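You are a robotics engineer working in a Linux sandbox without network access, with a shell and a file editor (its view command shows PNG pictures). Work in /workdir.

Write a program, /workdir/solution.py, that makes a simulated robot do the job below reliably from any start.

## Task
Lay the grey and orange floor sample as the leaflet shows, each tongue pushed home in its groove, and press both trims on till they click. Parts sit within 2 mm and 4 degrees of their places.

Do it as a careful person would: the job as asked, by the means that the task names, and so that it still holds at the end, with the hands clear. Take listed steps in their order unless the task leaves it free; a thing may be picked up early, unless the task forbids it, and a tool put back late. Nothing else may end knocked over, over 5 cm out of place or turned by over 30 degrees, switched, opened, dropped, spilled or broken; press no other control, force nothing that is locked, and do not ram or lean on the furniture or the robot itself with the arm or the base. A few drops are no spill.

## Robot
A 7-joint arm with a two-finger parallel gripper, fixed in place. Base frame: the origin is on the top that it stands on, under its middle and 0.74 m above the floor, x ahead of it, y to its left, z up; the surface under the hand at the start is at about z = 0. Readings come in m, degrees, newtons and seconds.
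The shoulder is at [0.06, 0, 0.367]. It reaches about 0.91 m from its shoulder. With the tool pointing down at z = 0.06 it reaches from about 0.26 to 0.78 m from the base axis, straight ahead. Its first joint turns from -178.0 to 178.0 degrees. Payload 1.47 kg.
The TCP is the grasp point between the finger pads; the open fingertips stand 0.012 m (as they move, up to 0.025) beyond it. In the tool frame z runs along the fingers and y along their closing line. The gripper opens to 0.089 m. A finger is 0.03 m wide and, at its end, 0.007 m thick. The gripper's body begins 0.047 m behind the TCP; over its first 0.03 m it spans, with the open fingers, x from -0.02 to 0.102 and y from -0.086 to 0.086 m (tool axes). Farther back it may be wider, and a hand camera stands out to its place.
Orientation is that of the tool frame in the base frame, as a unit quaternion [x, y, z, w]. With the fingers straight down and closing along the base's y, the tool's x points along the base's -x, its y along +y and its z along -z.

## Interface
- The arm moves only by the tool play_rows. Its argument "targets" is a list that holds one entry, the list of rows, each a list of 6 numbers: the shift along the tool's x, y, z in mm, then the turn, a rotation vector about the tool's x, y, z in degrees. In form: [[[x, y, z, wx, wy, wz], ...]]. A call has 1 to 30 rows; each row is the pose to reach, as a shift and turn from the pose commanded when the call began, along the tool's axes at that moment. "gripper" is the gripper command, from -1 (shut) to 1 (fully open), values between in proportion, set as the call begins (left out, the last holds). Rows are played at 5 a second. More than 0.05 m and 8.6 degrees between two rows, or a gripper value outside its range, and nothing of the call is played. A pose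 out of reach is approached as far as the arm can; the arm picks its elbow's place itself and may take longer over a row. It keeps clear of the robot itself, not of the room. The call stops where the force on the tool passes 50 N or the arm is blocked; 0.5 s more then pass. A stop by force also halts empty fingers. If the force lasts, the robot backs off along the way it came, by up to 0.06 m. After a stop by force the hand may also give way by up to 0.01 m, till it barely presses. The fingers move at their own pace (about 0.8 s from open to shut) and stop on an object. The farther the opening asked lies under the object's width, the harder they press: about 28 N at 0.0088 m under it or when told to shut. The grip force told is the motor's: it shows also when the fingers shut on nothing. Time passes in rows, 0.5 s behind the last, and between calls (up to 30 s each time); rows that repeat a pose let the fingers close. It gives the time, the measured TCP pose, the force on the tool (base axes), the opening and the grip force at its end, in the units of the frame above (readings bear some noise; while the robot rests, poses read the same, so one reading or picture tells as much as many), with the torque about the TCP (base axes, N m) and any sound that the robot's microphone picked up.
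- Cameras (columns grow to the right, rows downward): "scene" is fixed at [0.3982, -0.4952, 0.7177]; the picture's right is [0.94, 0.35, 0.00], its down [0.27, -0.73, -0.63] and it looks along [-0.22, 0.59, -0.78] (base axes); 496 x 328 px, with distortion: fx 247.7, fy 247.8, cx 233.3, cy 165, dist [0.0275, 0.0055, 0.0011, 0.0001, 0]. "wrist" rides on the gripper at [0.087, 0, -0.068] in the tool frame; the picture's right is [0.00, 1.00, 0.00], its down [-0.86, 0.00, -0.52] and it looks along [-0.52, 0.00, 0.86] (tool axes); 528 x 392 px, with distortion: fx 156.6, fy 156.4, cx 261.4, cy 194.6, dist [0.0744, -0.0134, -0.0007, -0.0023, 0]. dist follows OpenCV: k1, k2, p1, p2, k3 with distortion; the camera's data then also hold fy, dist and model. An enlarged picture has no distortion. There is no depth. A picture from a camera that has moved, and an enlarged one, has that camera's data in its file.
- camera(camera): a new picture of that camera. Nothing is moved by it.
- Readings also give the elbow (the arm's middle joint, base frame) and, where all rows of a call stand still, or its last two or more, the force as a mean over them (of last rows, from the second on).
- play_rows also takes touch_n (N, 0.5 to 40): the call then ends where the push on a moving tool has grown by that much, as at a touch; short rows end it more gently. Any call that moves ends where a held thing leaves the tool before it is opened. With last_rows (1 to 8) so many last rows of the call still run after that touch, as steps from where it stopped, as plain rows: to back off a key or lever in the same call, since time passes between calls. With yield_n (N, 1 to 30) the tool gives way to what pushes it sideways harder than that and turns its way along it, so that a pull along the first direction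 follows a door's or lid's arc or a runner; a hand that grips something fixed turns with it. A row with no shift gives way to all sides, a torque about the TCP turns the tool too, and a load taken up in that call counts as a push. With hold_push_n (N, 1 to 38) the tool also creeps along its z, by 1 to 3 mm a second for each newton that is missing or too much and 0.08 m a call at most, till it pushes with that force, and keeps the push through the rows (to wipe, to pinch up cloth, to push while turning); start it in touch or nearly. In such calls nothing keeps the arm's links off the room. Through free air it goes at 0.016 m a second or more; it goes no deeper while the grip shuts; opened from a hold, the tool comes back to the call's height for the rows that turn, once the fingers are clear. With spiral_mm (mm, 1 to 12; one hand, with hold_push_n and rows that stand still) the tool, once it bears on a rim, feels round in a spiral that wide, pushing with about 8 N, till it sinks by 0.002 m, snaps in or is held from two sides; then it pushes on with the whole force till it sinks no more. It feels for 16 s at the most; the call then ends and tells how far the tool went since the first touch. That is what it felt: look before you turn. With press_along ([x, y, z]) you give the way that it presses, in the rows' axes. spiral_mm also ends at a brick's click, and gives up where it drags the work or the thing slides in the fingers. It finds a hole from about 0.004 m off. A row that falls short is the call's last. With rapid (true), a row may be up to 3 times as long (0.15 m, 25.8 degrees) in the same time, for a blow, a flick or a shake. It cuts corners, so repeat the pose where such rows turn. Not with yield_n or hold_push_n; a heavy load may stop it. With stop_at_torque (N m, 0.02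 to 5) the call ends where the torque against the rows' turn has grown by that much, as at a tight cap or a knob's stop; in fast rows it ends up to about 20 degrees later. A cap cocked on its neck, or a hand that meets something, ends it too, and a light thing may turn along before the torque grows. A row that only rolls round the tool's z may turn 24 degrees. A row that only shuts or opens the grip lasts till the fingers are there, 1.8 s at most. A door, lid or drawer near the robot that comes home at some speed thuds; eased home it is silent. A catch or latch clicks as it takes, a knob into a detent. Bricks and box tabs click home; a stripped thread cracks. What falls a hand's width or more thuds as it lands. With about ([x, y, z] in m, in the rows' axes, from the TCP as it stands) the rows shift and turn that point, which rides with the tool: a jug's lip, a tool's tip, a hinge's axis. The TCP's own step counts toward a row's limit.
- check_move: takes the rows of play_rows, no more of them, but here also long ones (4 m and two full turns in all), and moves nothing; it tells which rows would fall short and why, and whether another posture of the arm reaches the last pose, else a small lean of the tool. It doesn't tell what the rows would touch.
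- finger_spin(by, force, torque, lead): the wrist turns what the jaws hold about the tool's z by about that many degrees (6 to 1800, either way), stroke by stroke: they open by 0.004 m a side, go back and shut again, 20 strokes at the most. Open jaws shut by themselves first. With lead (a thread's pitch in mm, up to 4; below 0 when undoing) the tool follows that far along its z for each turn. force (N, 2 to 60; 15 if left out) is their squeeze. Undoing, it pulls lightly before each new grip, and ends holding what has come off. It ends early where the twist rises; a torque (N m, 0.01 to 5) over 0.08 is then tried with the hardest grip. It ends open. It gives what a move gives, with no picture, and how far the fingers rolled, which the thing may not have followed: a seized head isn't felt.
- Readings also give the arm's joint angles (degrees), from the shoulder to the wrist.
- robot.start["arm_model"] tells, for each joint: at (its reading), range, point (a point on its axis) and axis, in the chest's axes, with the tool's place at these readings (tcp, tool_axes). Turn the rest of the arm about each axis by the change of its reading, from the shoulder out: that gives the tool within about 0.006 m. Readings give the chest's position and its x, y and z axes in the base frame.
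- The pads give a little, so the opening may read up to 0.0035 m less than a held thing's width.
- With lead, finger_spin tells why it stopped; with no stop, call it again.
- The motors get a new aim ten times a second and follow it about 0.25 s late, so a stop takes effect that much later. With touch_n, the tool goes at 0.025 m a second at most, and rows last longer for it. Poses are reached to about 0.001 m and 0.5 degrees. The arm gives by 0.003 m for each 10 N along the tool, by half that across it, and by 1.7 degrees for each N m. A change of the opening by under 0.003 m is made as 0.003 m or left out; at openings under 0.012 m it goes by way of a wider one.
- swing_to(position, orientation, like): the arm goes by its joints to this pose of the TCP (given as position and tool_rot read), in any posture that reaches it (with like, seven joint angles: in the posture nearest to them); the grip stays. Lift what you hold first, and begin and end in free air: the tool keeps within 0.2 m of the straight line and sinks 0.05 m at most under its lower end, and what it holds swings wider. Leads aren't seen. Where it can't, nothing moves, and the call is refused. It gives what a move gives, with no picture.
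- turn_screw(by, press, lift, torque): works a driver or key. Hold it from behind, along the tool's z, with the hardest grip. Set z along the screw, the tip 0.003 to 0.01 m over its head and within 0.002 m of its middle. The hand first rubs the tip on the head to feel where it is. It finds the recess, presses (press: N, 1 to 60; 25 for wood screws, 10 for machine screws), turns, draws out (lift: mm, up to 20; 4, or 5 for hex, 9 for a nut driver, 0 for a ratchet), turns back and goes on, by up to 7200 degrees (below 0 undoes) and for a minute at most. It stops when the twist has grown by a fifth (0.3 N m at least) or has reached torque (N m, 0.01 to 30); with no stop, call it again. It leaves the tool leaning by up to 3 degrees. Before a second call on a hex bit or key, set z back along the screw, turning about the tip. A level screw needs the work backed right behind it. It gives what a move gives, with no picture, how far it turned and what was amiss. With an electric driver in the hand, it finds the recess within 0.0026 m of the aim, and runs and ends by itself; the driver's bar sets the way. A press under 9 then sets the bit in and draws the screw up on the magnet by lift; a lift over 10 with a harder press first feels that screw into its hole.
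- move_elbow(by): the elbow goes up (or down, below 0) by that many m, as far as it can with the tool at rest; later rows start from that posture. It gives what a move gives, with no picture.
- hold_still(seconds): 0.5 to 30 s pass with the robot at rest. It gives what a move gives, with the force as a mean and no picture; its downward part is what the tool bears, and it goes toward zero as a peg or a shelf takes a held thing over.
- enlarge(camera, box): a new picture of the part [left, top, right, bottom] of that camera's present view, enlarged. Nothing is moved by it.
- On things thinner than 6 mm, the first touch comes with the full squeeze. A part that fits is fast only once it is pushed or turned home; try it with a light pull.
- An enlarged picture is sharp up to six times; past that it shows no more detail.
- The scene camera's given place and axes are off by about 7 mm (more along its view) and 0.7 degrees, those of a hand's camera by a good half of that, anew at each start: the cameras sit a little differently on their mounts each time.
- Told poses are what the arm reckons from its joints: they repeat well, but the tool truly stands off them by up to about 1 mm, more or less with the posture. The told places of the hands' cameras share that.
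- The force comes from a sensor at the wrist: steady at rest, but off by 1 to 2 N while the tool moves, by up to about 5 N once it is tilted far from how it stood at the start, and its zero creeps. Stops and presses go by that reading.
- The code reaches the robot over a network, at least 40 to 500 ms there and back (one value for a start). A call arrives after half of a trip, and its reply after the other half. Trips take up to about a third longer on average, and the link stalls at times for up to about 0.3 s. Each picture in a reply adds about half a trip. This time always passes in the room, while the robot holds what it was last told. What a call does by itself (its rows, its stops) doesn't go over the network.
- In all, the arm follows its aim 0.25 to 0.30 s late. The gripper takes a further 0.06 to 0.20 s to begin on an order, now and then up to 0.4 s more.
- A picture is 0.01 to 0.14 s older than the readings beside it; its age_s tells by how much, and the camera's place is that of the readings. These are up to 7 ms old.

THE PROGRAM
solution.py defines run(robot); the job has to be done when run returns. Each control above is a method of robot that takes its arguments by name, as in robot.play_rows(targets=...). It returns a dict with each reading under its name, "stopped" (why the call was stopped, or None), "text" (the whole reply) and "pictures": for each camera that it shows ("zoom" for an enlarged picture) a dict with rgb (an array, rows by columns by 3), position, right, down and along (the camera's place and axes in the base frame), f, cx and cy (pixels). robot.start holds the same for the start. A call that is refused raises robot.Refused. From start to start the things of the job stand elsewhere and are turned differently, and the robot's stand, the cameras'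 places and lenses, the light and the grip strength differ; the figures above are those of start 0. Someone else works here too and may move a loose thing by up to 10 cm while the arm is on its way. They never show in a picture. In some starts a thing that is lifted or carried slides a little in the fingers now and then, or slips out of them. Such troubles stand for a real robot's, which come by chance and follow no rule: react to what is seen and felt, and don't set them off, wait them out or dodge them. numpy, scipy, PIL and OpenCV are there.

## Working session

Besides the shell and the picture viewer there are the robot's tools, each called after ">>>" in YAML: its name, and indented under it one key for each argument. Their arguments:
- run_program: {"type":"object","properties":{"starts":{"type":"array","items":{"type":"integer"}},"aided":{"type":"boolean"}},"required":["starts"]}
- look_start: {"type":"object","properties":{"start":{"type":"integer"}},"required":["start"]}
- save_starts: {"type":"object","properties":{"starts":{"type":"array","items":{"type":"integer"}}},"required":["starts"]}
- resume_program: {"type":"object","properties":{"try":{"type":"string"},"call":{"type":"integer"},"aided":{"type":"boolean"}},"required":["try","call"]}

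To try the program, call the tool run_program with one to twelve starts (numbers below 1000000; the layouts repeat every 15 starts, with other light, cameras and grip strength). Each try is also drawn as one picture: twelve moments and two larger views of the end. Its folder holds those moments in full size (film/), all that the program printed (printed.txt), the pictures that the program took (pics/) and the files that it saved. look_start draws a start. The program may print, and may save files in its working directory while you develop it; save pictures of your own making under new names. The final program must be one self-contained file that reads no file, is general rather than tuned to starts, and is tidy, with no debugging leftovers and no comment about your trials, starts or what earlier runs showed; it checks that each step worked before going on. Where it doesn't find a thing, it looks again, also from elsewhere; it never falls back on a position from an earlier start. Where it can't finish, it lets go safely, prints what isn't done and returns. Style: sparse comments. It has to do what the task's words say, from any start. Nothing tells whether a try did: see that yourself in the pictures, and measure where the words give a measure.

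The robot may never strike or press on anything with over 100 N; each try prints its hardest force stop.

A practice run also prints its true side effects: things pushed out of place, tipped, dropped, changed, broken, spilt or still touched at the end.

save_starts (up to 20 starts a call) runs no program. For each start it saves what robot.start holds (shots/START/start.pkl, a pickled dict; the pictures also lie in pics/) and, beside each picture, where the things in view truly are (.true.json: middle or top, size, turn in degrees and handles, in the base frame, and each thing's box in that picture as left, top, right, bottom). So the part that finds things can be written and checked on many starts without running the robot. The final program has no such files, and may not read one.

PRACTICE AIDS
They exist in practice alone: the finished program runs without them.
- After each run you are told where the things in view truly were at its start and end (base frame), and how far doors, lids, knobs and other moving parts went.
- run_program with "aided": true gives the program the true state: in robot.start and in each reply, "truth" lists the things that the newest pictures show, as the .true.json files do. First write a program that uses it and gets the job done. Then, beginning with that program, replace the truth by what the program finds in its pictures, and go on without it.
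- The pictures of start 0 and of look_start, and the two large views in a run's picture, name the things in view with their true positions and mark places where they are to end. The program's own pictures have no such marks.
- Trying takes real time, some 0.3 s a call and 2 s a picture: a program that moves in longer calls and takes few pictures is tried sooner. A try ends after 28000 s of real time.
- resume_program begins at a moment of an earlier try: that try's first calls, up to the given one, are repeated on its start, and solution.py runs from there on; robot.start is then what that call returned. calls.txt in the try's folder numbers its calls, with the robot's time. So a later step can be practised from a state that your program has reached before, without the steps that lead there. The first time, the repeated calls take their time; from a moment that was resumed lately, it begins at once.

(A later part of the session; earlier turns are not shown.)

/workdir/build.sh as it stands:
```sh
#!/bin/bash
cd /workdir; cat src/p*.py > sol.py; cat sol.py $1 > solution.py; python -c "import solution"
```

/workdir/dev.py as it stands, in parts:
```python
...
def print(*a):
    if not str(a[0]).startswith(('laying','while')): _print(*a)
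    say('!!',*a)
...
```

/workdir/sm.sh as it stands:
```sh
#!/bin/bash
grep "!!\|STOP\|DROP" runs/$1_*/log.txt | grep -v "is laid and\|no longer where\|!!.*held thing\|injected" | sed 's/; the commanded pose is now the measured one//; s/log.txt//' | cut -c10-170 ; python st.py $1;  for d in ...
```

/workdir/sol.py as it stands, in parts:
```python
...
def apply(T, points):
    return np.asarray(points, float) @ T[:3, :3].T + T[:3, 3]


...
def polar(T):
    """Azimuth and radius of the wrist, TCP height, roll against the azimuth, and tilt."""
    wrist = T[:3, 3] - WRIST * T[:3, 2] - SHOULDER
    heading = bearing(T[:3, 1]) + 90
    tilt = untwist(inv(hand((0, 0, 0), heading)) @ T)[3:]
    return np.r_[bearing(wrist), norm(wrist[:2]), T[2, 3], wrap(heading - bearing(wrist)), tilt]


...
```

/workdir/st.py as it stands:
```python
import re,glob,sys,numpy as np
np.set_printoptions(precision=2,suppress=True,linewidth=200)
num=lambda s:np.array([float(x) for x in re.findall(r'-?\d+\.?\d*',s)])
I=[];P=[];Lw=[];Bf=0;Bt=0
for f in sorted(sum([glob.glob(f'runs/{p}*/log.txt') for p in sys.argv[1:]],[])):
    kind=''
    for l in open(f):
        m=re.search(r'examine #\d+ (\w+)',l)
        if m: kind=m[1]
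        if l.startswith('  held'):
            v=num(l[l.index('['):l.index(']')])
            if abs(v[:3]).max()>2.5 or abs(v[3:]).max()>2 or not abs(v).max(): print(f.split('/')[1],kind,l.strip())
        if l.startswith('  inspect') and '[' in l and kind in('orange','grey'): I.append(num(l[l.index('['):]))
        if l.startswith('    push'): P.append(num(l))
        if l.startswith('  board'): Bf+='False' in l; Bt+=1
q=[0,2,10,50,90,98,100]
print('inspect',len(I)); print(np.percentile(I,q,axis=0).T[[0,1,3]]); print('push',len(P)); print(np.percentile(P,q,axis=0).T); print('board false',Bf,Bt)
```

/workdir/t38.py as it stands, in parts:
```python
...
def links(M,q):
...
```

>>> resume_program:
  try: "036_start98"
  call: 517
  aided: true

```text
start 98: the program ran to its end; ended at 1048 s after 257 calls; force stops 0; side effects: none; picture: runs/039_start98/film.png
truly, at the start (base frame, m): sample board middle [0.339, -0.245, 0.017], turned 168.0 degrees; orange floor block middle [0.102, -0.189, 0.011], turned 180.0 degrees; orange floor block middle [0.002, -0.185, 0.011], turned -90.0 degrees; grey floor block middle [0.689, -0.18, 0.011], turned 178.0 degrees; grey floor block middle [0.589, -0.177, 0.011], turned 178.0 degrees; orange floor block middle [0.098, -0.282, 0.011], turned 90.0 degrees; orange floor block middle [0.01, -0.349, 0.011], turned 167.0 degrees; grey floor block middle [0.662, -0.261, 0.011], turned -169.0 degrees; grey floor block middle [0.586, -0.27, 0.011], turned 178.0 degrees; orange floor block middle [0.098, -0.375, 0.011], turned 90.0 degrees; long edge trim middle [0.632, -0.34, 0.011], turned 178.0 degrees; short edge trim middle [0.63, -0.392, 0.011], turned -92.0 degrees; trim tray middle [0.634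, -0.27, 0.006], turned 178.0 degrees; floor sample leaflet middle [0.34, -0.55, 0.133], turned 180.0 degrees
truly, at the end (base frame, m): sample board middle [0.339, -0.245, 0.017], turned 168.0 degrees; orange floor block middle [0.394, -0.33, 0.027], turned 168.0 degrees; orange floor block middle [0.341, -0.318, 0.027], turned 168.0 degrees; grey floor block middle [0.405, -0.277, 0.027], turned 168.0 degrees; grey floor block middle [0.364, -0.212, 0.027], turned 168.0 degrees; orange floor block middle [0.352, -0.265, 0.027], turned 168.0 degrees; orange floor block middle [0.299, -0.254, 0.027], turned 168.0 degrees; grey floor block middle [0.288, -0.307, 0.027], turned 168.0 degrees; grey floor block middle [0.417, -0.224, 0.027], turned 168.0 degrees; orange floor block middle [0.311, -0.201, 0.027], turned 168.0 degrees; long edge trim middle [0.371, -0.171, 0.027], turned 168.0 degrees; short edge trim middle [0.257, -0.255, 0.027], turned 168.0 degrees; trim tray middle [0.634, -0.27, 0.006], turned 178.0 degrees; floor sample leaflet middle [0.34, -0.55, 0.133], turned 180.0 degrees; block tray middle [0.05, -0.28, 0.006], turned 180.0 degrees
The floor sample is laid and both trims have clicked on.
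cpu 71
  scan #0 ['s0.62']
9 examine #3 short (array([ 240.34, -246.04,   37.49]), 78, 24.3)
  pick #5 [-71.82   0.24   0.08 -30.    23.94  -0.18  -0.04] op 24.1 shift [-0.11  0.2   0.36 -0.14] [-38.   7. -16. 160. 106.  19. -56.] 
   DROP short 25.0 [(array([104.,  29.,  33.]), 90)]
!! laying the short trim: injected drop
  scan #6 []
  scan #7 ['l0.59']
  scan #8 ['l0.59']
  scan #9 ['l0.59']
  scan #10 ['l0.59']
  scan #11 ['l0.63']
  scan #12 ['l0.63']
  scan #13 ['l0.63']
  scan #14 ['s0.78', 'l0.63']
9 examine #17 short on edge (array([ 233.1 , -250.59,   44.  ]), 74, 0.0)
  pick #19 [-55.25   0.3    0.09 -50.44   0.02   0.16   0.  ] op 14.0 shift [ 0.4  -0.   -0.14 -0.17] [-69.   5.  13. 162.  -5.  13.  54.] 
  lower 33.2 True [ 2.5 -0.5 -0.9] [  0.55 -69.51   0.25]
  TIPPED [(array([-14.,  15.,  42.]), 0)]
  scan #20 ['s0.83', 'l0.63']
9 examine #23 short (array([ 351.29, -262.25,   48.  ]), 78, 0.0)
  pick #25 [-42.06   0.39   0.09 -60.45  -0.07   0.09  -0.  ] op 24.1 shift [-0.01 -0.19 -0.3  -0.15] [-50.  16.   7. 145.  -6.  19.  65.] 
  held #26 [-0.16  0.32 -0.22  0.07  0.35 -0.15] op 24.1
  lower 33.2 True [ 0.1 -0.3  1.3] [  0.32 -49.89   0.38]
  held #28 [ 0.22  0.22  0.32  0.03  0.04 -0.07] op 24.1
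  lower 28.7 True [ 0.5 -0.3 -0.6] [  0.32 -49.83   0.36]
  inspect #31 [ 0.26 -0.66  0.   -0.06]
    feel press_home 5.0 z 59.7 [ 0.5 -0.3  0.2] 
    heard snap z 58.4 [0.  0.5 2. ]
    feel press_home 3.6 z 58.4 [ 0.7 -0.2  0.2] 
    heard None z 58.3 [0.1 0.5 1.7]
    feel press_home 3.7 z 58.5 [ 0.3 -0.1  0.5] 
    heard None z 58.4 [0.5 0.  1.6]
10 examine #32 long (array([ 632.15, -339.4 ,   18.  ]), 178, 0.0)
  pick #34 [-30.82   0.66   0.08  28.76  -0.22   0.35  -0.  ] op 24.1 shift [-0.12  0.26 -0.41 -0.03] [-45.  59.  21.  72. -23.  53. -17.] 
  held #35 [ 0.58  0.83 -0.52 -0.02  0.56 -0.03] op 24.1
  lower 27.8 False [-0.3  0.4  1.9] [ 0.35 16.56  0.68]
  inspect #38 [-0.38 -1.16  0.   -0.05]
    feel press_home 4.9 z 59.7 [ 0.5 -0.2  0.6] 
    heard snap z 58.5 [-0.2  0.2  1.4]
    feel press_home 3.7 z 58.5 [0.3 0.4 1.1] 
    heard None z 58.4 [-0.3  0.1  2.3]
    feel press_home 3.9 z 58.7 [ 0.6 -0.2  0.5] 
    heard None z 58.5 [-0.5  0.4  1.7]
!! The floor sample is laid and both trims have clicked on.
```

```bash
cd /workdir && ./build.sh dev.py && grep -n "^LOG=" solution.py
```

```text
1400:LOG=[]; TXT=[]; DROP=0; TDROP=0; DROPS=6; DSEED=1; RL=[]
```

>>> run_program:
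  starts: [105,106,107,108,109,110,111,112,113,114,115,116]

```text
start 105: the program ran to its end; ended at 991 s after 667 calls; force stops 0; side effects: none; picture: runs/040_start105/film.png
truly, at the start (base frame, m): sample board middle [0.398, 0.088, 0.017], turned 48.0 degrees; orange floor block middle [0.241, -0.097, 0.011], turned -135.0 degrees; orange floor block middle [0.168, -0.165, 0.011], turned -45.0 degrees; grey floor block middle [0.651, 0.314, 0.011], turned -135.0 degrees; grey floor block middle [0.58, 0.243, 0.011], turned -135.0 degrees; orange floor block middle [0.304, -0.165, 0.011], turned 135.0 degrees; orange floor block middle [0.299, -0.33, 0.011], turned 23.0 degrees; grey floor block middle [0.714, 0.25, 0.011], turned -45.0 degrees; grey floor block middle [0.646, 0.177, 0.011], turned -135.0 degrees; orange floor block middle [0.37, -0.231, 0.011], turned 135.0 degrees; long edge trim middle [0.728, 0.163, 0.011], turned -135.0 degrees; short edge trim middle [0.765, 0.126, 0.011], turned -45.0 degrees
truly, at the end (base frame, m): sample board middle [0.398, 0.088, 0.017], turned 48.0 degrees; orange floor block middle [0.334, 0.123, 0.027], turned 48.0 degrees; orange floor block middle [0.298, 0.083, 0.027], turned 48.0 degrees; grey floor block middle [0.338, 0.047, 0.027], turned 48.0 degrees; grey floor block middle [0.414, 0.051, 0.027], turned 48.0 degrees; orange floor block middle [0.374, 0.087, 0.027], turned 48.0 degrees; orange floor block middle [0.45, 0.091, 0.027], turned 48.0 degrees; grey floor block middle [0.37, 0.163, 0.027], turned 48.0 degrees; grey floor block middle [0.378, 0.011, 0.027], turned 48.0 degrees; orange floor block middle [0.41, 0.127, 0.027], turned 48.0 degrees; long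 edge trim middle [0.447, 0.025, 0.027], turned -132.0 degrees; short edge trim middle [0.43, 0.165, 0.027], turned -132.0 degrees; block tray middle [0.269, -0.198, 0.006], turned -135.0 degrees; trim tray middle [0.679, 0.212, 0.006], turned -135.0 degrees; floor sample leaflet middle [0.669, -0.183, 0.133], turned -135.0 degrees
The floor sample is laid and both trims have clicked on.
cpu 33

start 106: the program ran to its end; ended at 1042 s after 728 calls; force stops 0; side effects: none; picture: runs/040_start106/film.png
truly, at the start (base frame, m): sample board middle [0.276, 0.337, 0.017], turned -80.0 degrees; orange floor block middle [0.189, 0.102, 0.011], turned -90.0 degrees; orange floor block middle [0.185, 0.002, 0.011], turned 0.0 degrees; grey floor block middle [0.189, 0.682, 0.011], turned -90.0 degrees; grey floor block middle [0.189, 0.582, 0.011], turned -90.0 degrees; orange floor block middle [0.282, 0.098, 0.011], turned 180.0 degrees; orange floor block middle [0.35, 0.004, 0.011], turned -149.0 degrees; grey floor block middle [0.286, 0.708, 0.011], turned -32.0 degrees; grey floor block middle [0.282, 0.582, 0.011], turned -90.0 degrees; orange floor block middle [0.375, 0.098, 0.011], turned 180.0 degrees; long edge trim middle [0.35, 0.63, 0.011], turned -90.0 degrees; short edge trim middle [0.402, 0.63, 0.011], turned 0.0 degrees; trim tray middle [0.28, 0.63, 0.006], turned -90.0 degrees; floor sample leaflet middle [0.555, 0.356, 0.133], turned -91.0 degrees
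truly, at the end (base frame, m): sample board middle [0.276, 0.337, 0.017], turned -80.0 degrees; orange floor block middle [0.246, 0.295, 0.027], turned -80.0 degrees; orange floor block middle [0.334, 0.419, 0.027], turned -80.0 degrees; grey floor block middle [0.281, 0.41, 0.027], turned -80.0 degrees; grey floor block middle [0.236, 0.348, 0.027], turned -80.0 degrees; orange floor block middle [0.343, 0.366, 0.027], turned -80.0 degrees; orange floor block middle [0.29, 0.357, 0.027], turned -80.0 degrees; grey floor block middle [0.352, 0.312, 0.027], turned -80.0 degrees; grey floor block middle [0.228, 0.401, 0.027], turned -80.0 degrees; orange floor block middle [0.299, 0.304, 0.027], turned -80.0 degrees; long edge trim middle [0.196, 0.339, 0.027], turned -81.0 degrees; short edge trim middle [0.315, 0.264, 0.027], turned -81.0 degrees; floor sample leaflet middle [0.555, 0.356, 0.133], turned -91.0 degrees; block tray middle [0.28, 0.05, 0.006], turned -90.0 degrees; trim tray middle [0.28, 0.63, 0.006], turned -90.0 degrees
The floor sample is laid and both trims have clicked on.
cpu 46

start 107: the program ran to its end; ended at 1068 s after 682 calls; force stops 0; side effects: none; picture: runs/040_start107/film.png
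truly, at the start (base frame, m): sample board middle [0.508, 0.01, 0.017], turned -133.0 degrees; orange floor block middle [0.276, -0.061, 0.011], turned -135.0 degrees; orange floor block middle [0.242, -0.188, 0.011], turned 94.0 degrees; grey floor block middle [0.686, 0.349, 0.011], turned -135.0 degrees; grey floor block middle [0.615, 0.278, 0.011], turned -135.0 degrees; orange floor block middle [0.339, -0.13, 0.011], turned 135.0 degrees; orange floor block middle [0.294, -0.264, 0.011], turned -28.0 degrees; grey floor block middle [0.774, 0.307, 0.011], turned -67.0 degrees; grey floor block middle [0.681, 0.212, 0.011], turned -135.0 degrees; orange floor block middle [0.405, -0.195, 0.011], turned 135.0 degrees; long edge trim middle [0.764, 0.198, 0.011], turned -135.0 degrees; short edge trim middle [0.8, 0.162, 0.011], turned -45.0 degrees; floor sample leaflet middle [0.688, -0.156, 0.133], turned -135.0 degrees; block tray middle [0.304, -0.163, 0.006], turned -135.0 degrees
truly, at the end (base frame, m): sample board middle [0.508, 0.01, 0.017], turned -133.0 degrees; orange floor block middle [0.609, 0.014, 0.027], turned -133.0 degrees; orange floor block middle [0.572, -0.026, 0.027], turned -133.0 degrees; grey floor block middle [0.569, 0.051, 0.027], turned -133.0 degrees; grey floor block middle [0.493, 0.048, 0.027], turned -133.0 degrees; orange floor block middle [0.532, 0.011, 0.027], turned -133.0 degrees; orange floor block middle [0.495, -0.028, 0.027], turned -133.0 degrees; grey floor block middle [0.535, -0.065, 0.027], turned -133.0 degrees; grey floor block middle [0.53, 0.088, 0.027], turned -133.0 degrees; orange floor block middle [0.456, 0.009, 0.027], turned -133.0 degrees; long edge trim middle [0.461, 0.075, 0.027], turned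 -133.0 degrees; short edge trim middle [0.474, -0.065, 0.027], turned -133.0 degrees; floor sample leaflet middle [0.688, -0.156, 0.133], turned -135.0 degrees; block tray middle [0.304, -0.163, 0.006], turned -135.0 degrees; trim tray middle [0.714, 0.248, 0.006], turned -135.0 degrees
The floor sample is laid and both trims have clicked on.
cpu 35

start 108: the program ran to its end; ended at 960 s after 612 calls; force stops 0; side effects: none; picture: runs/040_start108/film.png
truly, at the start (base frame, m): sample board middle [0.549, 0.031, 0.017], turned 40.0 degrees; orange floor block middle [0.714, 0.203, 0.011], turned 45.0 degrees; orange floor block middle [0.787, 0.271, 0.011], turned 135.0 degrees; grey floor block middle [0.313, -0.225, 0.011], turned 46.0 degrees; grey floor block middle [0.383, -0.153, 0.011], turned 46.0 degrees; orange floor block middle [0.651, 0.271, 0.011], turned -45.0 degrees; orange floor block middle [0.648, 0.397, 0.011], turned 175.0 degrees; grey floor block middle [0.249, -0.163, 0.011], turned 136.0 degrees; grey floor block middle [0.317, -0.089, 0.011], turned 46.0 degrees; orange floor block middle [0.585, 0.337, 0.011], turned -45.0 degrees; long edge trim middle [0.234, -0.076, 0.011], turned 46.0 degrees; short edge trim middle [0.197, -0.039, 0.011], turned 136.0 degrees; trim tray middle [0.284, -0.124, 0.006], turned 46.0 degrees; floor sample leaflet middle [0.29, 0.29, 0.133], turned 45.0 degrees
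truly, at the end (base frame, m): sample board middle [0.549, 0.031, 0.017], turned 40.0 degrees; orange floor block middle [0.525, 0.033, 0.027], turned 39.0 degrees; orange floor block middle [0.449, 0.04, 0.027], turned 40.0 degrees; grey floor block middle [0.518, -0.043, 0.027], turned 40.0 degrees; grey floor block middle [0.559, -0.009, 0.027], turned 40.0 degrees; orange floor block middle [0.567, 0.067, 0.027], turned 40.0 degrees; orange floor block middle [0.49, 0.074, 0.027], turned 40.0 degrees; grey floor block middle [0.532, 0.109, 0.027], turned 40.0 degrees; grey floor block middle [0.483, -0.002, 0.027], turned 40.0 degrees; orange floor block middle [0.601, 0.026, 0.027], turned 40.0 degrees; long edge trim middle [0.587, -0.04, 0.027], turned 40.0 degrees; short edge trim middle [0.592, 0.101, 0.027], turned 40.0 degrees; trim tray middle [0.284, -0.124, 0.006], turned 46.0 degrees; floor sample leaflet middle [0.29, 0.29, 0.133], turned 45.0 degrees; block tray middle [0.686, 0.304, 0.006], turned 45.0 degrees
The floor sample is laid and both trims have clicked on.
cpu 34

start 109: the program ran to its end; ended at 891 s after 605 calls; force stops 0; side effects: none; picture: runs/040_start109/film.png
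truly, at the start (base frame, m): sample board middle [0.388, -0.278, 0.017], turned -105.0 degrees; orange floor block middle [0.152, -0.239, 0.011], turned 180.0 degrees; orange floor block middle [0.02, -0.436, 0.011], turned 171.0 degrees; grey floor block middle [0.735, -0.23, 0.011], turned 180.0 degrees; grey floor block middle [0.635, -0.23, 0.011], turned 180.0 degrees; orange floor block middle [0.148, -0.332, 0.011], turned 90.0 degrees; orange floor block middle [0.052, -0.332, 0.011], turned 180.0 degrees; grey floor block middle [0.718, -0.311, 0.011], turned 175.0 degrees; grey floor block middle [0.634, -0.323, 0.011], turned 180.0 degrees; orange floor block middle [0.148, -0.425, 0.011], turned 90.0 degrees; long edge trim middle [0.682, -0.391, 0.011], turned 180.0 degrees; short edge trim middle [0.682, -0.443, 0.011], turned -90.0 degrees; trim tray middle [0.683, -0.321, 0.006], turned 180.0 degrees
truly, at the end (base frame, m): sample board middle [0.388, -0.278, 0.017], turned -105.0 degrees; orange floor block middle [0.475, -0.228, 0.027], turned -105.0 degrees; orange floor block middle [0.342, -0.304, 0.027], turned -105.0 degrees; grey floor block middle [0.423, -0.214, 0.027], turned -105.0 degrees; grey floor block middle [0.356, -0.252, 0.027], turned -105.0 degrees; orange floor block middle [0.408, -0.266, 0.027], turned -105.0 degrees; orange floor block middle [0.461, -0.28, 0.027], turned -105.0 degrees; grey floor block middle [0.447, -0.332, 0.027], turned -105.0 degrees; grey floor block middle [0.37, -0.199, 0.027], turned -105.0 degrees; orange floor block middle [0.394, -0.318, 0.027], turned -105.0 degrees; long edge trim middle [0.315, -0.243, 0.027], turned 75.0 degrees; short edge trim middle [0.393, -0.361, 0.027],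 turned -105.0 degrees; floor sample leaflet middle [0.367, -0.603, 0.133], turned -180.0 degrees; trim tray middle [0.683, -0.321, 0.006], turned 180.0 degrees; block tray middle [0.1, -0.33, 0.006], turned 180.0 degrees
The floor sample is laid and both trims have clicked on.
cpu 33

start 110: the program ran to its end; ended at 1004 s after 644 calls; force stops 0; side effects: none; picture: runs/040_start110/film.png
truly, at the start (base frame, m): sample board middle [0.387, -0.3, 0.017], turned 179.0 degrees; orange floor block middle [0.152, -0.189, 0.011], turned 180.0 degrees; orange floor block middle [0.042, -0.253, 0.011], turned 7.0 degrees; grey floor block middle [0.732, -0.189, 0.011], turned 180.0 degrees; grey floor block middle [0.632, -0.189, 0.011], turned 180.0 degrees; orange floor block middle [0.148, -0.282, 0.011], turned 90.0 degrees; orange floor block middle [0.027, -0.338, 0.011], turned 115.0 degrees; grey floor block middle [0.749, -0.281, 0.011], turned -144.0 degrees; grey floor block middle [0.632, -0.282, 0.011], turned 180.0 degrees; orange floor block middle [0.148, -0.375, 0.011], turned 90.0 degrees; long edge trim middle [0.68, -0.35, 0.011], turned 180.0 degrees; short edge trim middle [0.68, -0.402, 0.011], turned -90.0 degrees; floor sample leaflet middle [0.374, -0.55, 0.133], turned 180.0 degrees; trim tray middle [0.68, -0.28, 0.006], turned 180.0 degrees; block tray middle [0.1, -0.28, 0.006], turned 180.0 degrees
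truly, at the end (base frame, m): sample board middle [0.387, -0.3, 0.017], turned 179.0 degrees; orange floor block middle [0.457, -0.372, 0.027], turned 179.0 degrees; orange floor block middle [0.403, -0.372, 0.027], turned 179.0 degrees; grey floor block middle [0.458, -0.318, 0.027], turned 179.0 degrees; grey floor block middle [0.404, -0.264, 0.027], turned 179.0 degrees; orange floor block middle [0.404, -0.318, 0.027], turned 179.0 degrees; orange floor block middle [0.35, -0.317, 0.027], turned 179.0 degrees; grey floor block middle [0.349, -0.371, 0.027], turned 179.0 degrees; grey floor block middle [0.458, -0.264, 0.027], turned 179.0 degrees; orange floor block middle [0.35, -0.263, 0.027], turned 179.0 degrees; long edge trim middle [0.403, -0.222, 0.027], turned 179.0 degrees; short edge trim middle [0.308, -0.327, 0.027], turned 179.0 degrees; floor sample leaflet middle [0.374, -0.55, 0.133], turned 180.0 degrees; block tray middle [0.1, -0.28, 0.006], turned 180.0 degrees; trim tray middle [0.68, -0.28, 0.006], turned 180.0 degrees
The floor sample is laid and both trims have clicked on.
cpu 43

start 111: the program ran to its end; ended at 969 s after 708 calls; force stops 0; side effects: none; picture: runs/040_start111/film.png
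truly, at the start (base frame, m): sample board middle [0.371, -0.345, 0.017], turned -175.0 degrees; orange floor block middle [0.152, -0.239, 0.011], turned 180.0 degrees; orange floor block middle [0.052, -0.235, 0.011], turned -90.0 degrees; grey floor block middle [0.732, -0.239, 0.011], turned 180.0 degrees; grey floor block middle [0.632, -0.239, 0.011], turned 180.0 degrees; orange floor block middle [0.148, -0.332, 0.011], turned 90.0 degrees; orange floor block middle [0.067, -0.364, 0.011], turned 102.0 degrees; grey floor block middle [0.714, -0.322, 0.011], turned -54.0 degrees; grey floor block middle [0.632, -0.332, 0.011], turned 180.0 degrees; orange floor block middle [0.148, -0.425, 0.011], turned 90.0 degrees; long edge trim middle [0.68, -0.4, 0.011], turned -180.0 degrees; short edge trim middle [0.68, -0.452, 0.011], turned -90.0 degrees; trim tray middle [0.68, -0.33, 0.006], turned 180.0 degrees
truly, at the end (base frame, m): sample board middle [0.372, -0.345, 0.017], turned -175.0 degrees; orange floor block middle [0.394, -0.414, 0.027], turned -175.0 degrees; orange floor block middle [0.448, -0.41, 0.027], turned -175.0 degrees; grey floor block middle [0.444, -0.356, 0.027], turned -175.0 degrees; grey floor block middle [0.385, -0.306, 0.027], turned -175.0 degrees; orange floor block middle [0.39, -0.36, 0.027], turned -175.0 degrees; orange floor block middle [0.336, -0.365, 0.027], turned -175.0 degrees; grey floor block middle [0.34, -0.419, 0.027], turned -175.0 degrees; grey floor block middle [0.439, -0.302, 0.027], turned -175.0 degrees; orange floor block middle [0.331, -0.311, 0.027], turned -175.0 degrees; long edge trim middle [0.38, -0.265, 0.027], turned -175.0 degrees; short edge trim middle [0.295, -0.378, 0.027], turned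 -175.0 degrees; floor sample leaflet middle [0.39, -0.6, 0.133], turned -180.0 degrees; block tray middle [0.1, -0.33, 0.006], turned 180.0 degrees; trim tray middle [0.68, -0.33, 0.006], turned -180.0 degrees
The floor sample is laid and both trims have clicked on.
cpu 66

start 112: the program ran to its end; ended at 912 s after 732 calls; force stops 0; side effects: none; picture: runs/040_start112/film.png
truly, at the start (base frame, m): sample board middle [0.382, -0.248, 0.017], turned 4.0 degrees; orange floor block middle [0.152, -0.189, 0.011], turned 180.0 degrees; orange floor block middle [0.052, -0.185, 0.011], turned -90.0 degrees; grey floor block middle [0.732, -0.189, 0.011], turned 180.0 degrees; grey floor block middle [0.632, -0.189, 0.011], turned 180.0 degrees; orange floor block middle [0.148, -0.282, 0.011], turned 90.0 degrees; orange floor block middle [0.016, -0.35, 0.011], turned 130.0 degrees; grey floor block middle [0.732, -0.278, 0.011], turned -90.0 degrees; grey floor block middle [0.632, -0.282, 0.011], turned 180.0 degrees; orange floor block middle [0.148, -0.375, 0.011], turned 90.0 degrees; long edge trim middle [0.68, -0.35, 0.011], turned 180.0 degrees; short edge trim middle [0.68, -0.402, 0.011], turned -90.0 degrees
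truly, at the end (base frame, m): sample board middle [0.382, -0.248, 0.017], turned 4.0 degrees; orange floor block middle [0.361, -0.178, 0.027], turned 4.0 degrees; orange floor block middle [0.307, -0.182, 0.027], turned 4.0 degrees; grey floor block middle [0.31, -0.236, 0.027], turned 4.0 degrees; grey floor block middle [0.368, -0.286, 0.027], turned 4.0 degrees; orange floor block middle [0.364, -0.232, 0.027], turned 4.0 degrees; orange floor block middle [0.422, -0.283, 0.027], turned 4.0 degrees; grey floor block middle [0.415, -0.175, 0.027], turned 4.0 degrees; grey floor block middle [0.314, -0.29, 0.027], turned 4.0 degrees; orange floor block middle [0.418, -0.229, 0.027], turned 4.0 degrees; long edge trim middle [0.372, -0.328, 0.027], turned -176.0 degrees; short edge trim middle [0.459, -0.216, 0.027], turned -176.0 degrees; floor sample leaflet middle [0.367, -0.555, 0.133], turned -180.0 degrees; block tray middle [0.1, -0.28, 0.006], turned 180.0 degrees; trim tray middle [0.68, -0.28, 0.006], turned 180.0 degrees
The floor sample is laid and both trims have clicked on.
cpu 52

start 113: the program ran to its end; ended at 872 s after 631 calls; force stops 0; side effects: none; picture: runs/040_start113/film.png
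truly, at the start (base frame, m): sample board middle [0.339, -0.245, 0.017], turned 168.0 degrees; orange floor block middle [0.102, -0.189, 0.011], turned 180.0 degrees; orange floor block middle [0.002, -0.185, 0.011], turned -90.0 degrees; grey floor block middle [0.689, -0.18, 0.011], turned 178.0 degrees; grey floor block middle [0.589, -0.177, 0.011], turned 178.0 degrees; orange floor block middle [0.098, -0.282, 0.011], turned 90.0 degrees; orange floor block middle [0.01, -0.349, 0.011], turned 167.0 degrees; grey floor block middle [0.662, -0.261, 0.011], turned -169.0 degrees; grey floor block middle [0.586, -0.27, 0.011], turned 178.0 degrees; orange floor block middle [0.098, -0.375, 0.011], turned 90.0 degrees; long edge trim middle [0.632, -0.34, 0.011], turned 178.0 degrees; short edge trim middle [0.63, -0.392, 0.011], turned -92.0 degrees; floor sample leaflet middle [0.34, -0.55, 0.133], turned 180.0 degrees; block tray middle [0.05, -0.28, 0.006], turned 180.0 degrees; teal t-shirt middle [-0.089, -0.569, 0.035], its own corners (two of the hem, then the upper outer ends) [[-0.149, -0.593, 0.001], [-0.098, -0.546, 0.001], [0.017, -0.58, 0.001], [-0.065, -0.608, 0.001]], the middle of its top edge [-0.073, -0.59, 0.077], 17% lying open
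truly, at the end (base frame, m): sample board middle [0.339, -0.245, 0.017], turned 168.0 degrees; orange floor block middle [0.394, -0.33, 0.027], turned 168.0 degrees; orange floor block middle [0.341, -0.318, 0.027], turned 168.0 degrees; grey floor block middle [0.405, -0.277, 0.027], turned 168.0 degrees; grey floor block middle [0.364, -0.212, 0.027], turned 168.0 degrees; orange floor block middle [0.352, -0.265, 0.027], turned 168.0 degrees; orange floor block middle [0.299, -0.254, 0.027], turned 168.0 degrees; grey floor block middle [0.288, -0.307, 0.027], turned 168.0 degrees; grey floor block middle [0.416, -0.224, 0.027], turned 168.0 degrees; orange floor block middle [0.31, -0.201, 0.027], turned 168.0 degrees; long edge trim middle [0.371, -0.171, 0.027], turned 168.0 degrees; short edge trim middle [0.257, -0.255, 0.027], turned 168.0 degrees; floor sample leaflet middle [0.34, -0.55, 0.133], turned 180.0 degrees; block tray middle [0.05, -0.28, 0.006], turned 180.0 degrees; trim tray middle [0.634, -0.27, 0.006], turned 178.0 degrees
The floor sample is laid and both trims have clicked on.
cpu 34

start 114: the program ran to its end; ended at 882 s after 656 calls; force stops 0; side effects: none; picture: runs/040_start114/film.png
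truly, at the start (base frame, m): sample board middle [0.391, -0.338, 0.017], turned -82.0 degrees; orange floor block middle [0.152, -0.239, 0.011], turned 180.0 degrees; orange floor block middle [0.052, -0.235, 0.011], turned -90.0 degrees; grey floor block middle [0.732, -0.239, 0.011], turned 180.0 degrees; grey floor block middle [0.632, -0.239, 0.011], turned 180.0 degrees; orange floor block middle [0.148, -0.332, 0.011], turned 90.0 degrees; orange floor block middle [0.016, -0.343, 0.011], turned -20.0 degrees; grey floor block middle [0.773, -0.318, 0.011], turned 0.0 degrees; grey floor block middle [0.632, -0.332, 0.011], turned 180.0 degrees; orange floor block middle [0.148, -0.425, 0.011], turned 90.0 degrees; long edge trim middle [0.68, -0.4, 0.011], turned 180.0 degrees; short edge trim middle [0.68, -0.452, 0.011], turned -90.0 degrees; floor sample leaflet middle [0.39, -0.6, 0.133], turned 180.0 degrees; block tray middle [0.1, -0.33, 0.006], turned 180.0 degrees; trim tray middle [0.68, -0.33, 0.006], turned 180.0 degrees
truly, at the end (base frame, m): sample board middle [0.391, -0.339, 0.017], turned -82.0 degrees; orange floor block middle [0.459, -0.312, 0.027], turned -82.0 degrees; orange floor block middle [0.452, -0.258, 0.027], turned -82.0 degrees; grey floor block middle [0.398, -0.266, 0.027], turned -82.0 degrees; grey floor block middle [0.352, -0.327, 0.027], turned -82.0 degrees; orange floor block middle [0.406, -0.319, 0.027], turned -82.0 degrees; orange floor block middle [0.413, -0.373, 0.027], turned -82.0 degrees; grey floor block middle [0.467, -0.366, 0.027], turned -82.0 degrees; grey floor block middle [0.345, -0.273, 0.027], turned -82.0 degrees; orange floor block middle [0.36, -0.38, 0.027], turned -82.0 degrees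; long edge trim middle [0.311, -0.334, 0.027], turned 98.0 degrees; short edge trim middle [0.429, -0.413, 0.027], turned -82.0 degrees; floor sample leaflet middle [0.39, -0.6, 0.133], turned 180.0 degrees; block tray middle [0.1, -0.331, 0.006], turned -180.0 degrees; trim tray middle [0.681, -0.331, 0.006], turned -180.0 degrees
The floor sample is laid and both trims have clicked on.
cpu 42

start 115: the program ran to its end; ended at 970 s after 608 calls; force stops 0; side effects: none; picture: runs/040_start115/film.png
truly, at the start (base frame, m): sample board middle [0.308, -0.178, 0.017], turned -53.0 degrees; orange floor block middle [0.064, -0.274, 0.011], turned -135.0 degrees; orange floor block middle [-0.009, -0.342, 0.011], turned -45.0 degrees; grey floor block middle [0.474, 0.137, 0.011], turned -135.0 degrees; grey floor block middle [0.403, 0.066, 0.011], turned -135.0 degrees; orange floor block middle [0.127, -0.342, 0.011], turned 135.0 degrees; orange floor block middle [0.057, -0.454, 0.011], turned -177.0 degrees; grey floor block middle [0.537, 0.073, 0.011], turned -45.0 degrees; grey floor block middle [0.469, 0.0, 0.011], turned -135.0 degrees; orange floor block middle [0.193, -0.408, 0.011], turned 135.0 degrees; long edge trim middle [0.552, -0.014, 0.011], turned -135.0 degrees; short edge trim middle [0.588, -0.051, 0.011], turned -45.0 degrees; floor sample leaflet middle [0.492, -0.359, 0.133], turned -135.0 degrees; block tray middle [0.092, -0.375, 0.006], turned -135.0 degrees; teal t-shirt middle [0.198, -0.677, 0.035], its own corners (two of the hem, then the upper outer ends) [[0.173, -0.737, 0.001], [0.176, -0.668, 0.001], [0.281, -0.61, 0.001], [0.243, -0.687, 0.001]], the middle of its top edge [0.225, -0.681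, 0.077], 17% lying open
truly, at the end (base frame, m): sample board middle [0.309, -0.177, 0.017], turned -53.0 degrees; orange floor block middle [0.322, -0.078, 0.027], turned -53.0 degrees; orange floor block middle [0.312, -0.153, 0.027], turned -53.0 degrees; grey floor block middle [0.269, -0.186, 0.027], turned -53.0 degrees; grey floor block middle [0.388, -0.164, 0.027], turned -53.0 degrees; orange floor block middle [0.355, -0.121, 0.027], turned -53.0 degrees; orange floor block middle [0.302, -0.229, 0.027], turned -53.0 degrees; grey floor block middle [0.236, -0.143, 0.027], turned -53.0 degrees; grey floor block middle [0.279, -0.11, 0.027], turned -53.0 degrees; orange floor block middle [0.345, -0.196, 0.027], turned -53.0 degrees; long edge trim middle [0.237, -0.213, 0.027], turned 127.0 degrees; short edge trim middle [0.378, -0.224, 0.027], turned -53.0 degrees; floor sample leaflet middle [0.492, -0.359, 0.133], turned -135.0 degrees; block tray middle [0.092, -0.375, 0.006], turned -135.0 degrees; trim tray middle [0.502, 0.036, 0.006], turned -135.0 degrees
truly, parts that move: polisher switch turns from -24 (shut) to 24 (open) degrees: -24 at the start, -24 to -24 on the way, -24 at the end
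The floor sample is laid and both trims have clicked on.
cpu 38

start 116: the program ran to its end; ended at 836 s after 606 calls; force stops 0; side effects: none; picture: runs/040_start116/film.png
truly, at the start (base frame, m): sample board middle [0.383, -0.349, 0.017], turned -173.0 degrees; orange floor block middle [0.152, -0.239, 0.011], turned 180.0 degrees; orange floor block middle [0.061, -0.426, 0.011], turned -132.0 degrees; grey floor block middle [0.732, -0.239, 0.011], turned 180.0 degrees; grey floor block middle [0.632, -0.239, 0.011], turned 180.0 degrees; orange floor block middle [0.148, -0.332, 0.011], turned 90.0 degrees; orange floor block middle [0.052, -0.332, 0.011], turned 180.0 degrees; grey floor block middle [0.732, -0.328, 0.011], turned -90.0 degrees; grey floor block middle [0.632, -0.332, 0.011], turned 180.0 degrees; orange floor block middle [0.148, -0.425, 0.011], turned 90.0 degrees; long edge trim middle [0.68, -0.4, 0.011], turned -180.0 degrees; short edge trim middle [0.68, -0.452, 0.011], turned -90.0 degrees; floor sample leaflet middle [0.356, -0.6, 0.133], turned 179.0 degrees; block tray middle [0.1, -0.33, 0.006], turned 180.0 degrees; teal t-shirt middle [-0.039, -0.619, 0.035], its own corners (two of the hem, then the upper outer ends) [[-0.099, -0.643, 0.001], [-0.048, -0.596, 0.001], [0.067, -0.63, 0.001], [-0.014, -0.658, 0.001]], the middle of its top edge [-0.023, -0.64, 0.077], 17% lying open
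truly, at the end (base frame, m): sample board middle [0.383, -0.349, 0.017], turned -173.0 degrees; orange floor block middle [0.462, -0.411, 0.027], turned -173.0 degrees; orange floor block middle [0.348, -0.37, 0.027], turned -173.0 degrees; grey floor block middle [0.456, -0.357, 0.027], turned -173.0 degrees; grey floor block middle [0.396, -0.31, 0.027], turned -173.0 degrees; orange floor block middle [0.402, -0.364, 0.027], turned -173.0 degrees; orange floor block middle [0.408, -0.417, 0.027], turned -173.0 degrees; grey floor block middle [0.355, -0.423, 0.027], turned -173.0 degrees; grey floor block middle [0.449, -0.303, 0.027], turned -173.0 degrees; orange floor block middle [0.342, -0.316, 0.027], turned -173.0 degrees; long edge trim middle [0.389, -0.269, 0.027], turned -173.0 degrees; short edge trim middle [0.308, -0.384, 0.027], turned -173.0 degrees; floor sample leaflet middle [0.356, -0.6, 0.133], turned 179.0 degrees; block tray middle [0.1, -0.33, 0.006], turned 180.0 degrees; trim tray middle [0.68, -0.33, 0.006], turned -180.0 degrees
The floor sample is laid and both trims have clicked on.
cpu 38
```

```bash
cd /workdir; ./sm.sh 040; python t61.py 040 | cut -c1-150; for r in 032 040; do echo -n "$r trim lowers: "; for d in runs/${r}_*; do sed -n '/^9 examine/,$p' $d/log.txt | grep "  lower" | awk '{printf "%s ",$2}'; echo -n "| "; done; echo; done
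```

```text
start106/:    STOP LEANT ['the forearm leant on something, up to 85 N'] [0.098, -0.1811, 0.6]
start106/:    STOP stopped in row 10: the arm was blocked (forearm on something outside); the commanded pose is now the measured  [-1.  -0.7  0.1] z 159 ['play',
start106/:!! laying the orange block: stopped in row 10: the arm was blocked (forearm on something outside)
start110/:    STOP stopped in row 1: the held thing left the tool [ 0.1 -0.1  0. ] z 72 ['play', 'settle', 'follow', 'travel', 'travel_to_best']
start111/:    STOP stopped in row 5: the held thing left the tool [-0.1 -0.2  0.2] z 73 ['play', 'slide', 'pick', 'fetch', 'lay']
start111/:    STOP stopped in row 6: the held thing left the tool [ 0.1 -0.2 -0.4] z 84 ['play', 'slide', 'pick', 'fetch', 'lay']
start112/:!! laying the orange block: a finger came down on something
start112/:!! laying the orange block: a finger came down on something
start112/:!! laying the orange block: a finger came down on something
start114/:!! laying the long trim: the part is not home
040_start105 long held #87 [-0.78 -0.26 -3.18 -0.02  0.43  0.01] op 24.1
040_start107 orange held #16 [ 1.16 -0.81 -5.85  0.06  1.73 -0.04] op 54.0
040_start107 grey held #33 [ 2.59 -0.9  -1.9   0.4  -1.98  0.37] op 57.6
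040_start107 long held #89 [ 0.46 -0.52 -2.6   0.01  0.44 -0.04] op 24.0
040_start109 grey held #38 [-0.27 -0.3  -4.2  -1.05  2.55 -0.58] op 57.3
040_start110 grey held #31 [ 1.33 -0.48 -3.06  0.42  0.12  0.13] op 57.2
040_start111 grey held #31 [ 0.88 -0.17 -1.45  0.06 -4.19 -0.08] op 53.9
040_start111 grey held #33 [ 3.13  1.73 -5.87 -0.18  3.32  0.68] op 53.9
040_start111 orange held #54 [ 0.33 -0.32 -3.26 -1.27  0.58  0.65] op 57.1
040_start111 long held #107 [ 1.92 -0.61 -1.5  -0.01 -2.39  0.  ] op 24.1
040_start112 grey held #38 [ 0.23  0.46 -2.56  0.09  0.3   0.04] op 57.2
040_start113 orange held #23 [ 0.1  -0.24  1.19 -0.22  3.82  0.13] op 57.7
040_start113 grey held #59 [ 0.7  -0.4  -3.08 -1.13 -0.72  0.39] op 57.7
040_start116 orange held #56 [-0.3  -0.49 -4.73  0.29  3.19  0.22] op 57.1
inspect 108
[[-1.76 -0.74 -0.49  0.1   0.5   0.71  0.81]
 [-0.77 -0.66 -0.45 -0.05  0.33  0.62  0.67]
 [-0.46 -0.33 -0.2  -0.01  0.15  0.3   0.51]]
push 324
[[0.6  0.8  1.13 1.6  2.3  2.6  2.8 ]
 [0.1  0.59 1.4  2.8  3.8  4.4  4.7 ]]
board false 0 284
105: 0 11 0 33 1 0 | 106: 0 11 0 14 2 0 | 107: 0 11 0 12 1 0 | 108: 0 11 0 15 1 0 | 109: 0 11 0 12 0 0 | 110: 0 11 0 15 0 0 | 111: 0 11 0 6 0 0 | 112: 0 11 0 36 0 0 | 113: 0 11 0 9 1 0 | 114: 0 12 0 9 0 0 | 115: 0 11 0 0 0 0 | 116: 0 11 0 0 0 0 | 
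(false pushes, inspects, None, nofollow, unwind, board false)
start105 min back -0.10 n<0.12: 0 of 442 median err 0.027
start106 min back -0.08 n<0.12: 0 of 494 median err 0.021
start107 min back -0.08 n<0.12: 0 of 475 median err 0.026
start108 min back -0.09 n<0.12: 0 of 405 median err 0.023
start109 min back -0.09 n<0.12: 0 of 401 median err 0.028
start110 min back -0.10 n<0.12: 3 of 424 median err 0.021
    real 0.09 est 0.17 back -0.10 err 0.18 [-0.13  0.08  0.58] [-81.68   0.22   0.15  66.28] hover/examine/find [0.04 0.09 0.16]
    real 0.10 est 0.17 back -0.10 err 0.10 [-0.06  0.09  0.63] [-81.27   0.22   0.15  66.33] swing/tuck_elbow/hover/examine/find [0.07 0.1  0.16]
start111 min back -0.08 n<0.12: 0 of 476 median err 0.031
start112 min back -0.08 n<0.12: 0 of 477 median err 0.032
start113 min back -0.08 n<0.12: 0 of 426 median err 0.020
start114 min back -0.08 n<0.12: 0 of 435 median err 0.034
start115 min back -0.09 n<0.12: 0 of 409 median err 0.017
start116 min back -0.08 n<0.12: 0 of 407 median err 0.019
032 trim lowers: 27.3 27.9 | 28.7 27.7 | 28.1 26.1 | 28.0 27.1 | 27.0 27.3 | 27.4 27.5 | 26.8 31.8 28.0 | 28.2 27.3 | 27.9 27.2 | 27.1 27.9 | 32.5 26.2 32.5 27.8 | 27.5 27.6 | 
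040 trim lowers: 27.5 27.3 | 27.6 32.2 33.8 27.7 | 28.1 27.9 | 27.2 27.6 | 26.7 27.0 | 27.0 26.6 | 27.2 30.1 29.9 27.9 | 26.9 28.3 | 27.5 28.0 | 27.8 30.7 28.2 27.1 | 27.7 27.5 | 27.6 27.3 | 
```

```bash
cd /workdir && cat > t65.py <<'E'
import pickle,glob,sys,numpy as np,sol as S
from t38 import links
np.set_printoptions(precision=3,suppress=True,linewidth=200)
M,RL=pickle.load(open('runs/040_start106/reads.pkl','rb')); lf=RL[-1]['leaflet']; Li=np.linalg.inv(lf)
i=[k for k,r in enumerate(RL) if abs(r['elbow'][0]-.098)<1e-3 and abs(r['elbow'][1]+.1811)<1e-3][0]
print('shoulder',S.apply(Li,S.SHOULDER))
for r in RL[i-4:i+5]:
    L=links(M,r['joints']); print(round(r['clock']),np.round(S.polar(r['pose'])[:6],2),np.round(r['joints']),r['elbow'],[b for b in r['by'] if b not in('play','settle','follow','travel','travel_to_best')][:3], 'wall',S.apply(Li,L)[:,0])
E
python t65.py; grep -n -B6 -A6 LEANT runs/040_start106/log.txt | cut -c1-160; python t38.py 040 | cut -c1-190; grep -c leant runs/03[34]_*/*.txt | grep -v ":0"; grep -h "blocked" runs/03[34]_*/printed.txt
```

```text
shoulder [ 0.363 -0.397  0.367]
94 [  30.23    0.34    0.23 -112.55    0.05   12.62] [ -9. -20.  37. 150.   0.  50. 108.] [0.0031, 0.0399, 0.6559] ['hover', 'scan', 'find'] wall [0.349 0.323 0.288 0.219]
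98 [  43.94    0.4     0.3  -163.83   -0.33   30.22] [-13. -18.  53. 132.   2.  87. 154.] [0.01, 0.055, 0.6551] ['hover', 'scan', 'find'] wall [0.343 0.308 0.27  0.118]
100 [  44.01    0.4     0.3  -163.8    -0.31   30.11] [ 14. -12.  28. 132.  -4.  87. 161.] [0.039, 0.02, 0.6632] ['swing', 'tuck_elbow', 'hover'] wall [0.379 0.343 0.311 0.126]
112 [16.98  0.31  0.2   8.71 -0.08 30.05] [ 81.  -5. -66. 159.  -8.  -6.  -3.] [0.1069, -0.0109, 0.661] ['hover', 'examine', 'find'] wall [0.388 0.373 0.355 0.293]
116 [ 6.37  0.28  0.16 81.28 -0.62 29.93] [ 85. -38. -88. 167. -28.  16. -62.] [0.098, -0.1811, 0.6] ['hover', 'examine', 'find'] wall [0.541 0.543 0.557 0.357]
117 [ 6.31  0.28  0.16 81.32 -0.69 30.01] [ 84. -32. -81. 168.  -8.  14. -77.] [0.0949, -0.153, 0.6199] ['swing', 'tuck_elbow', 'recover'] wall [0.518 0.515 0.521 0.341]
118 [ 6.38  0.28  0.16 81.35 -0.64 29.91] [ 81. -26. -71. 168.  18.  15. -94.] [0.0911, -0.1199, 0.638] ['swing', 'tuck_elbow', 'recover'] wall [0.49  0.482 0.478 0.321]
119 [ 6.36  0.28  0.16 81.3  -0.62 29.93] [  77.  -21.  -63.  166.   34.   17. -106.] [0.0868, -0.0931, 0.6491] ['swing', 'tuck_elbow', 'recover'] wall [0.467 0.455 0.445 0.308]
120 [ 6.31  0.28  0.16 81.34 -0.62 29.93] [  73.  -19.  -58.  166.   42.   19. -111.] [0.083, -0.077, 0.654] ['swing', 'tuck_elbow', 'recover'] wall [0.453 0.439 0.426 0.302]
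13-    nofollow hover  joint 7 at its end (1 is at the shoulder); s
14-    nofollow hover  joint 2, 7 at its end (1 is at the shoulder)
15-    nofollow hover  joint 7 at its end (1 is at the shoulder); s
16-    nofollow hover  joint 7 at its end (1 is at the shoulder); s
17-    nofollow hover  joint 7 at its end (1 is at the shoulder); s
18-    nofollow hover  joint 7 at its end (1 is at the shoulder); s
19:    STOP LEANT ['the forearm leant on something, up to 85 N'] [0.098, -0.1811, 0.6]
20-    STOP stopped in row 10: the arm was blocked (forearm on something outside); the commanded pose is now the measured  [-1.  -0.7  0.1] z 159 ['play', 'foll
21-!! laying the orange block: stopped in row 10: the arm was blocked (forearm on something outside); the commanded pose is now the measured one
22-    unwind [ 40.  -1.  -8. 107.   0.  73.   0.]
23-0 examine #17 orange (array([259.97, -12.52,  18.  ]), 2, 0.0)
24-  pick #19 [ -2.08   0.24   0.07   4.04  -0.06 -10.1    0.01] op 57.5 shift [-0.04 -0.6  -0.37  0.01] [ 39.  -2. -44. 174.  -7.  18.   1.] 
25-  held #20 [-1.22 -0.63  0.6  -0.11  0.18  0.21] op 57.5
start105 tucks 11 | lat 0.13 grip/release/set_down | arm->wall 0.16 __init__/__init__/init/_run_code/_run_module_as_main | hand 0.14 follow/hover/scan/find | post 0.12 shoulder x in leaflet 
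start106 tucks 13 | lat 0.18 follow/hover/examine/find | arm->wall 0.19 follow/hover/examine/find | hand 0.21 swing/unwind/pick | post 0.16 shoulder x in leaflet frame 0.36
start107 tucks 6 | lat 0.18 __init__/__init__/init/_run_code/_run_module_as_main | arm->wall 0.15 slide/rise_high/glimpse_board/survey | hand 0.11 slide/pick | post 0.11 shoulder x in leafle
start108 tucks 4 | lat 0.23 __init__/__init__/init/_run_code/_run_module_as_main | arm->wall 0.60 settle/follow/hover/examine/find | hand 0.76 grip/pick | post 0.11 shoulder x in leaflet fra
start109 tucks 5 | lat 0.11 feel/lower/set_down | arm->wall 0.09 follow/survey | hand 0.13 settle/follow/pick | post 0.11 shoulder x in leaflet frame 0.30
start110 tucks 7 | lat 0.17 follow/hover/examine/find | arm->wall 0.21 follow/hover/examine/find | hand 0.09 follow/hover/examine/find | post 0.04 shoulder x in leaflet frame 0.32
start111 tucks 8 | lat 0.12 feel/press/push_home | arm->wall 0.07 follow/hover/scan/find | hand 0.05 settle/follow/hover/examine/find | post 0.11 shoulder x in leaflet frame 0.34
start112 tucks 10 | lat 0.19 __init__/__init__/init/_run_code/_run_module_as_main | arm->wall 0.15 follow/survey | hand 0.11 slide/pick | post 0.13 shoulder x in leaflet frame 0.31
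start113 tucks 6 | lat 0.21 grip/release/set_down | arm->wall 0.12 follow/survey | hand 0.07 settle/follow/hover/examine/find | post 0.12 shoulder x in leaflet frame 0.29
start114 tucks 6 | lat 0.14 grip/release/set_down | arm->wall 0.11 settle/follow/hover/examine/find | hand 0.07 settle/follow/hover/examine/find | post 0.11 shoulder x in leaflet frame 0.33
start115 tucks 8 | lat 0.10 follow/hover/overview | arm->wall 0.28 follow/hover/examine/find | hand 0.39 settle/follow/pick | post 0.11 shoulder x in leaflet frame 0.05
start116 tucks 6 | lat 0.09 follow/touch_pose/press_home | arm->wall 0.07 settle/follow/hover/examine/find | hand 0.06 follow/hover/examine/find | post 0.12 shoulder x in leaflet frame 0.30
```

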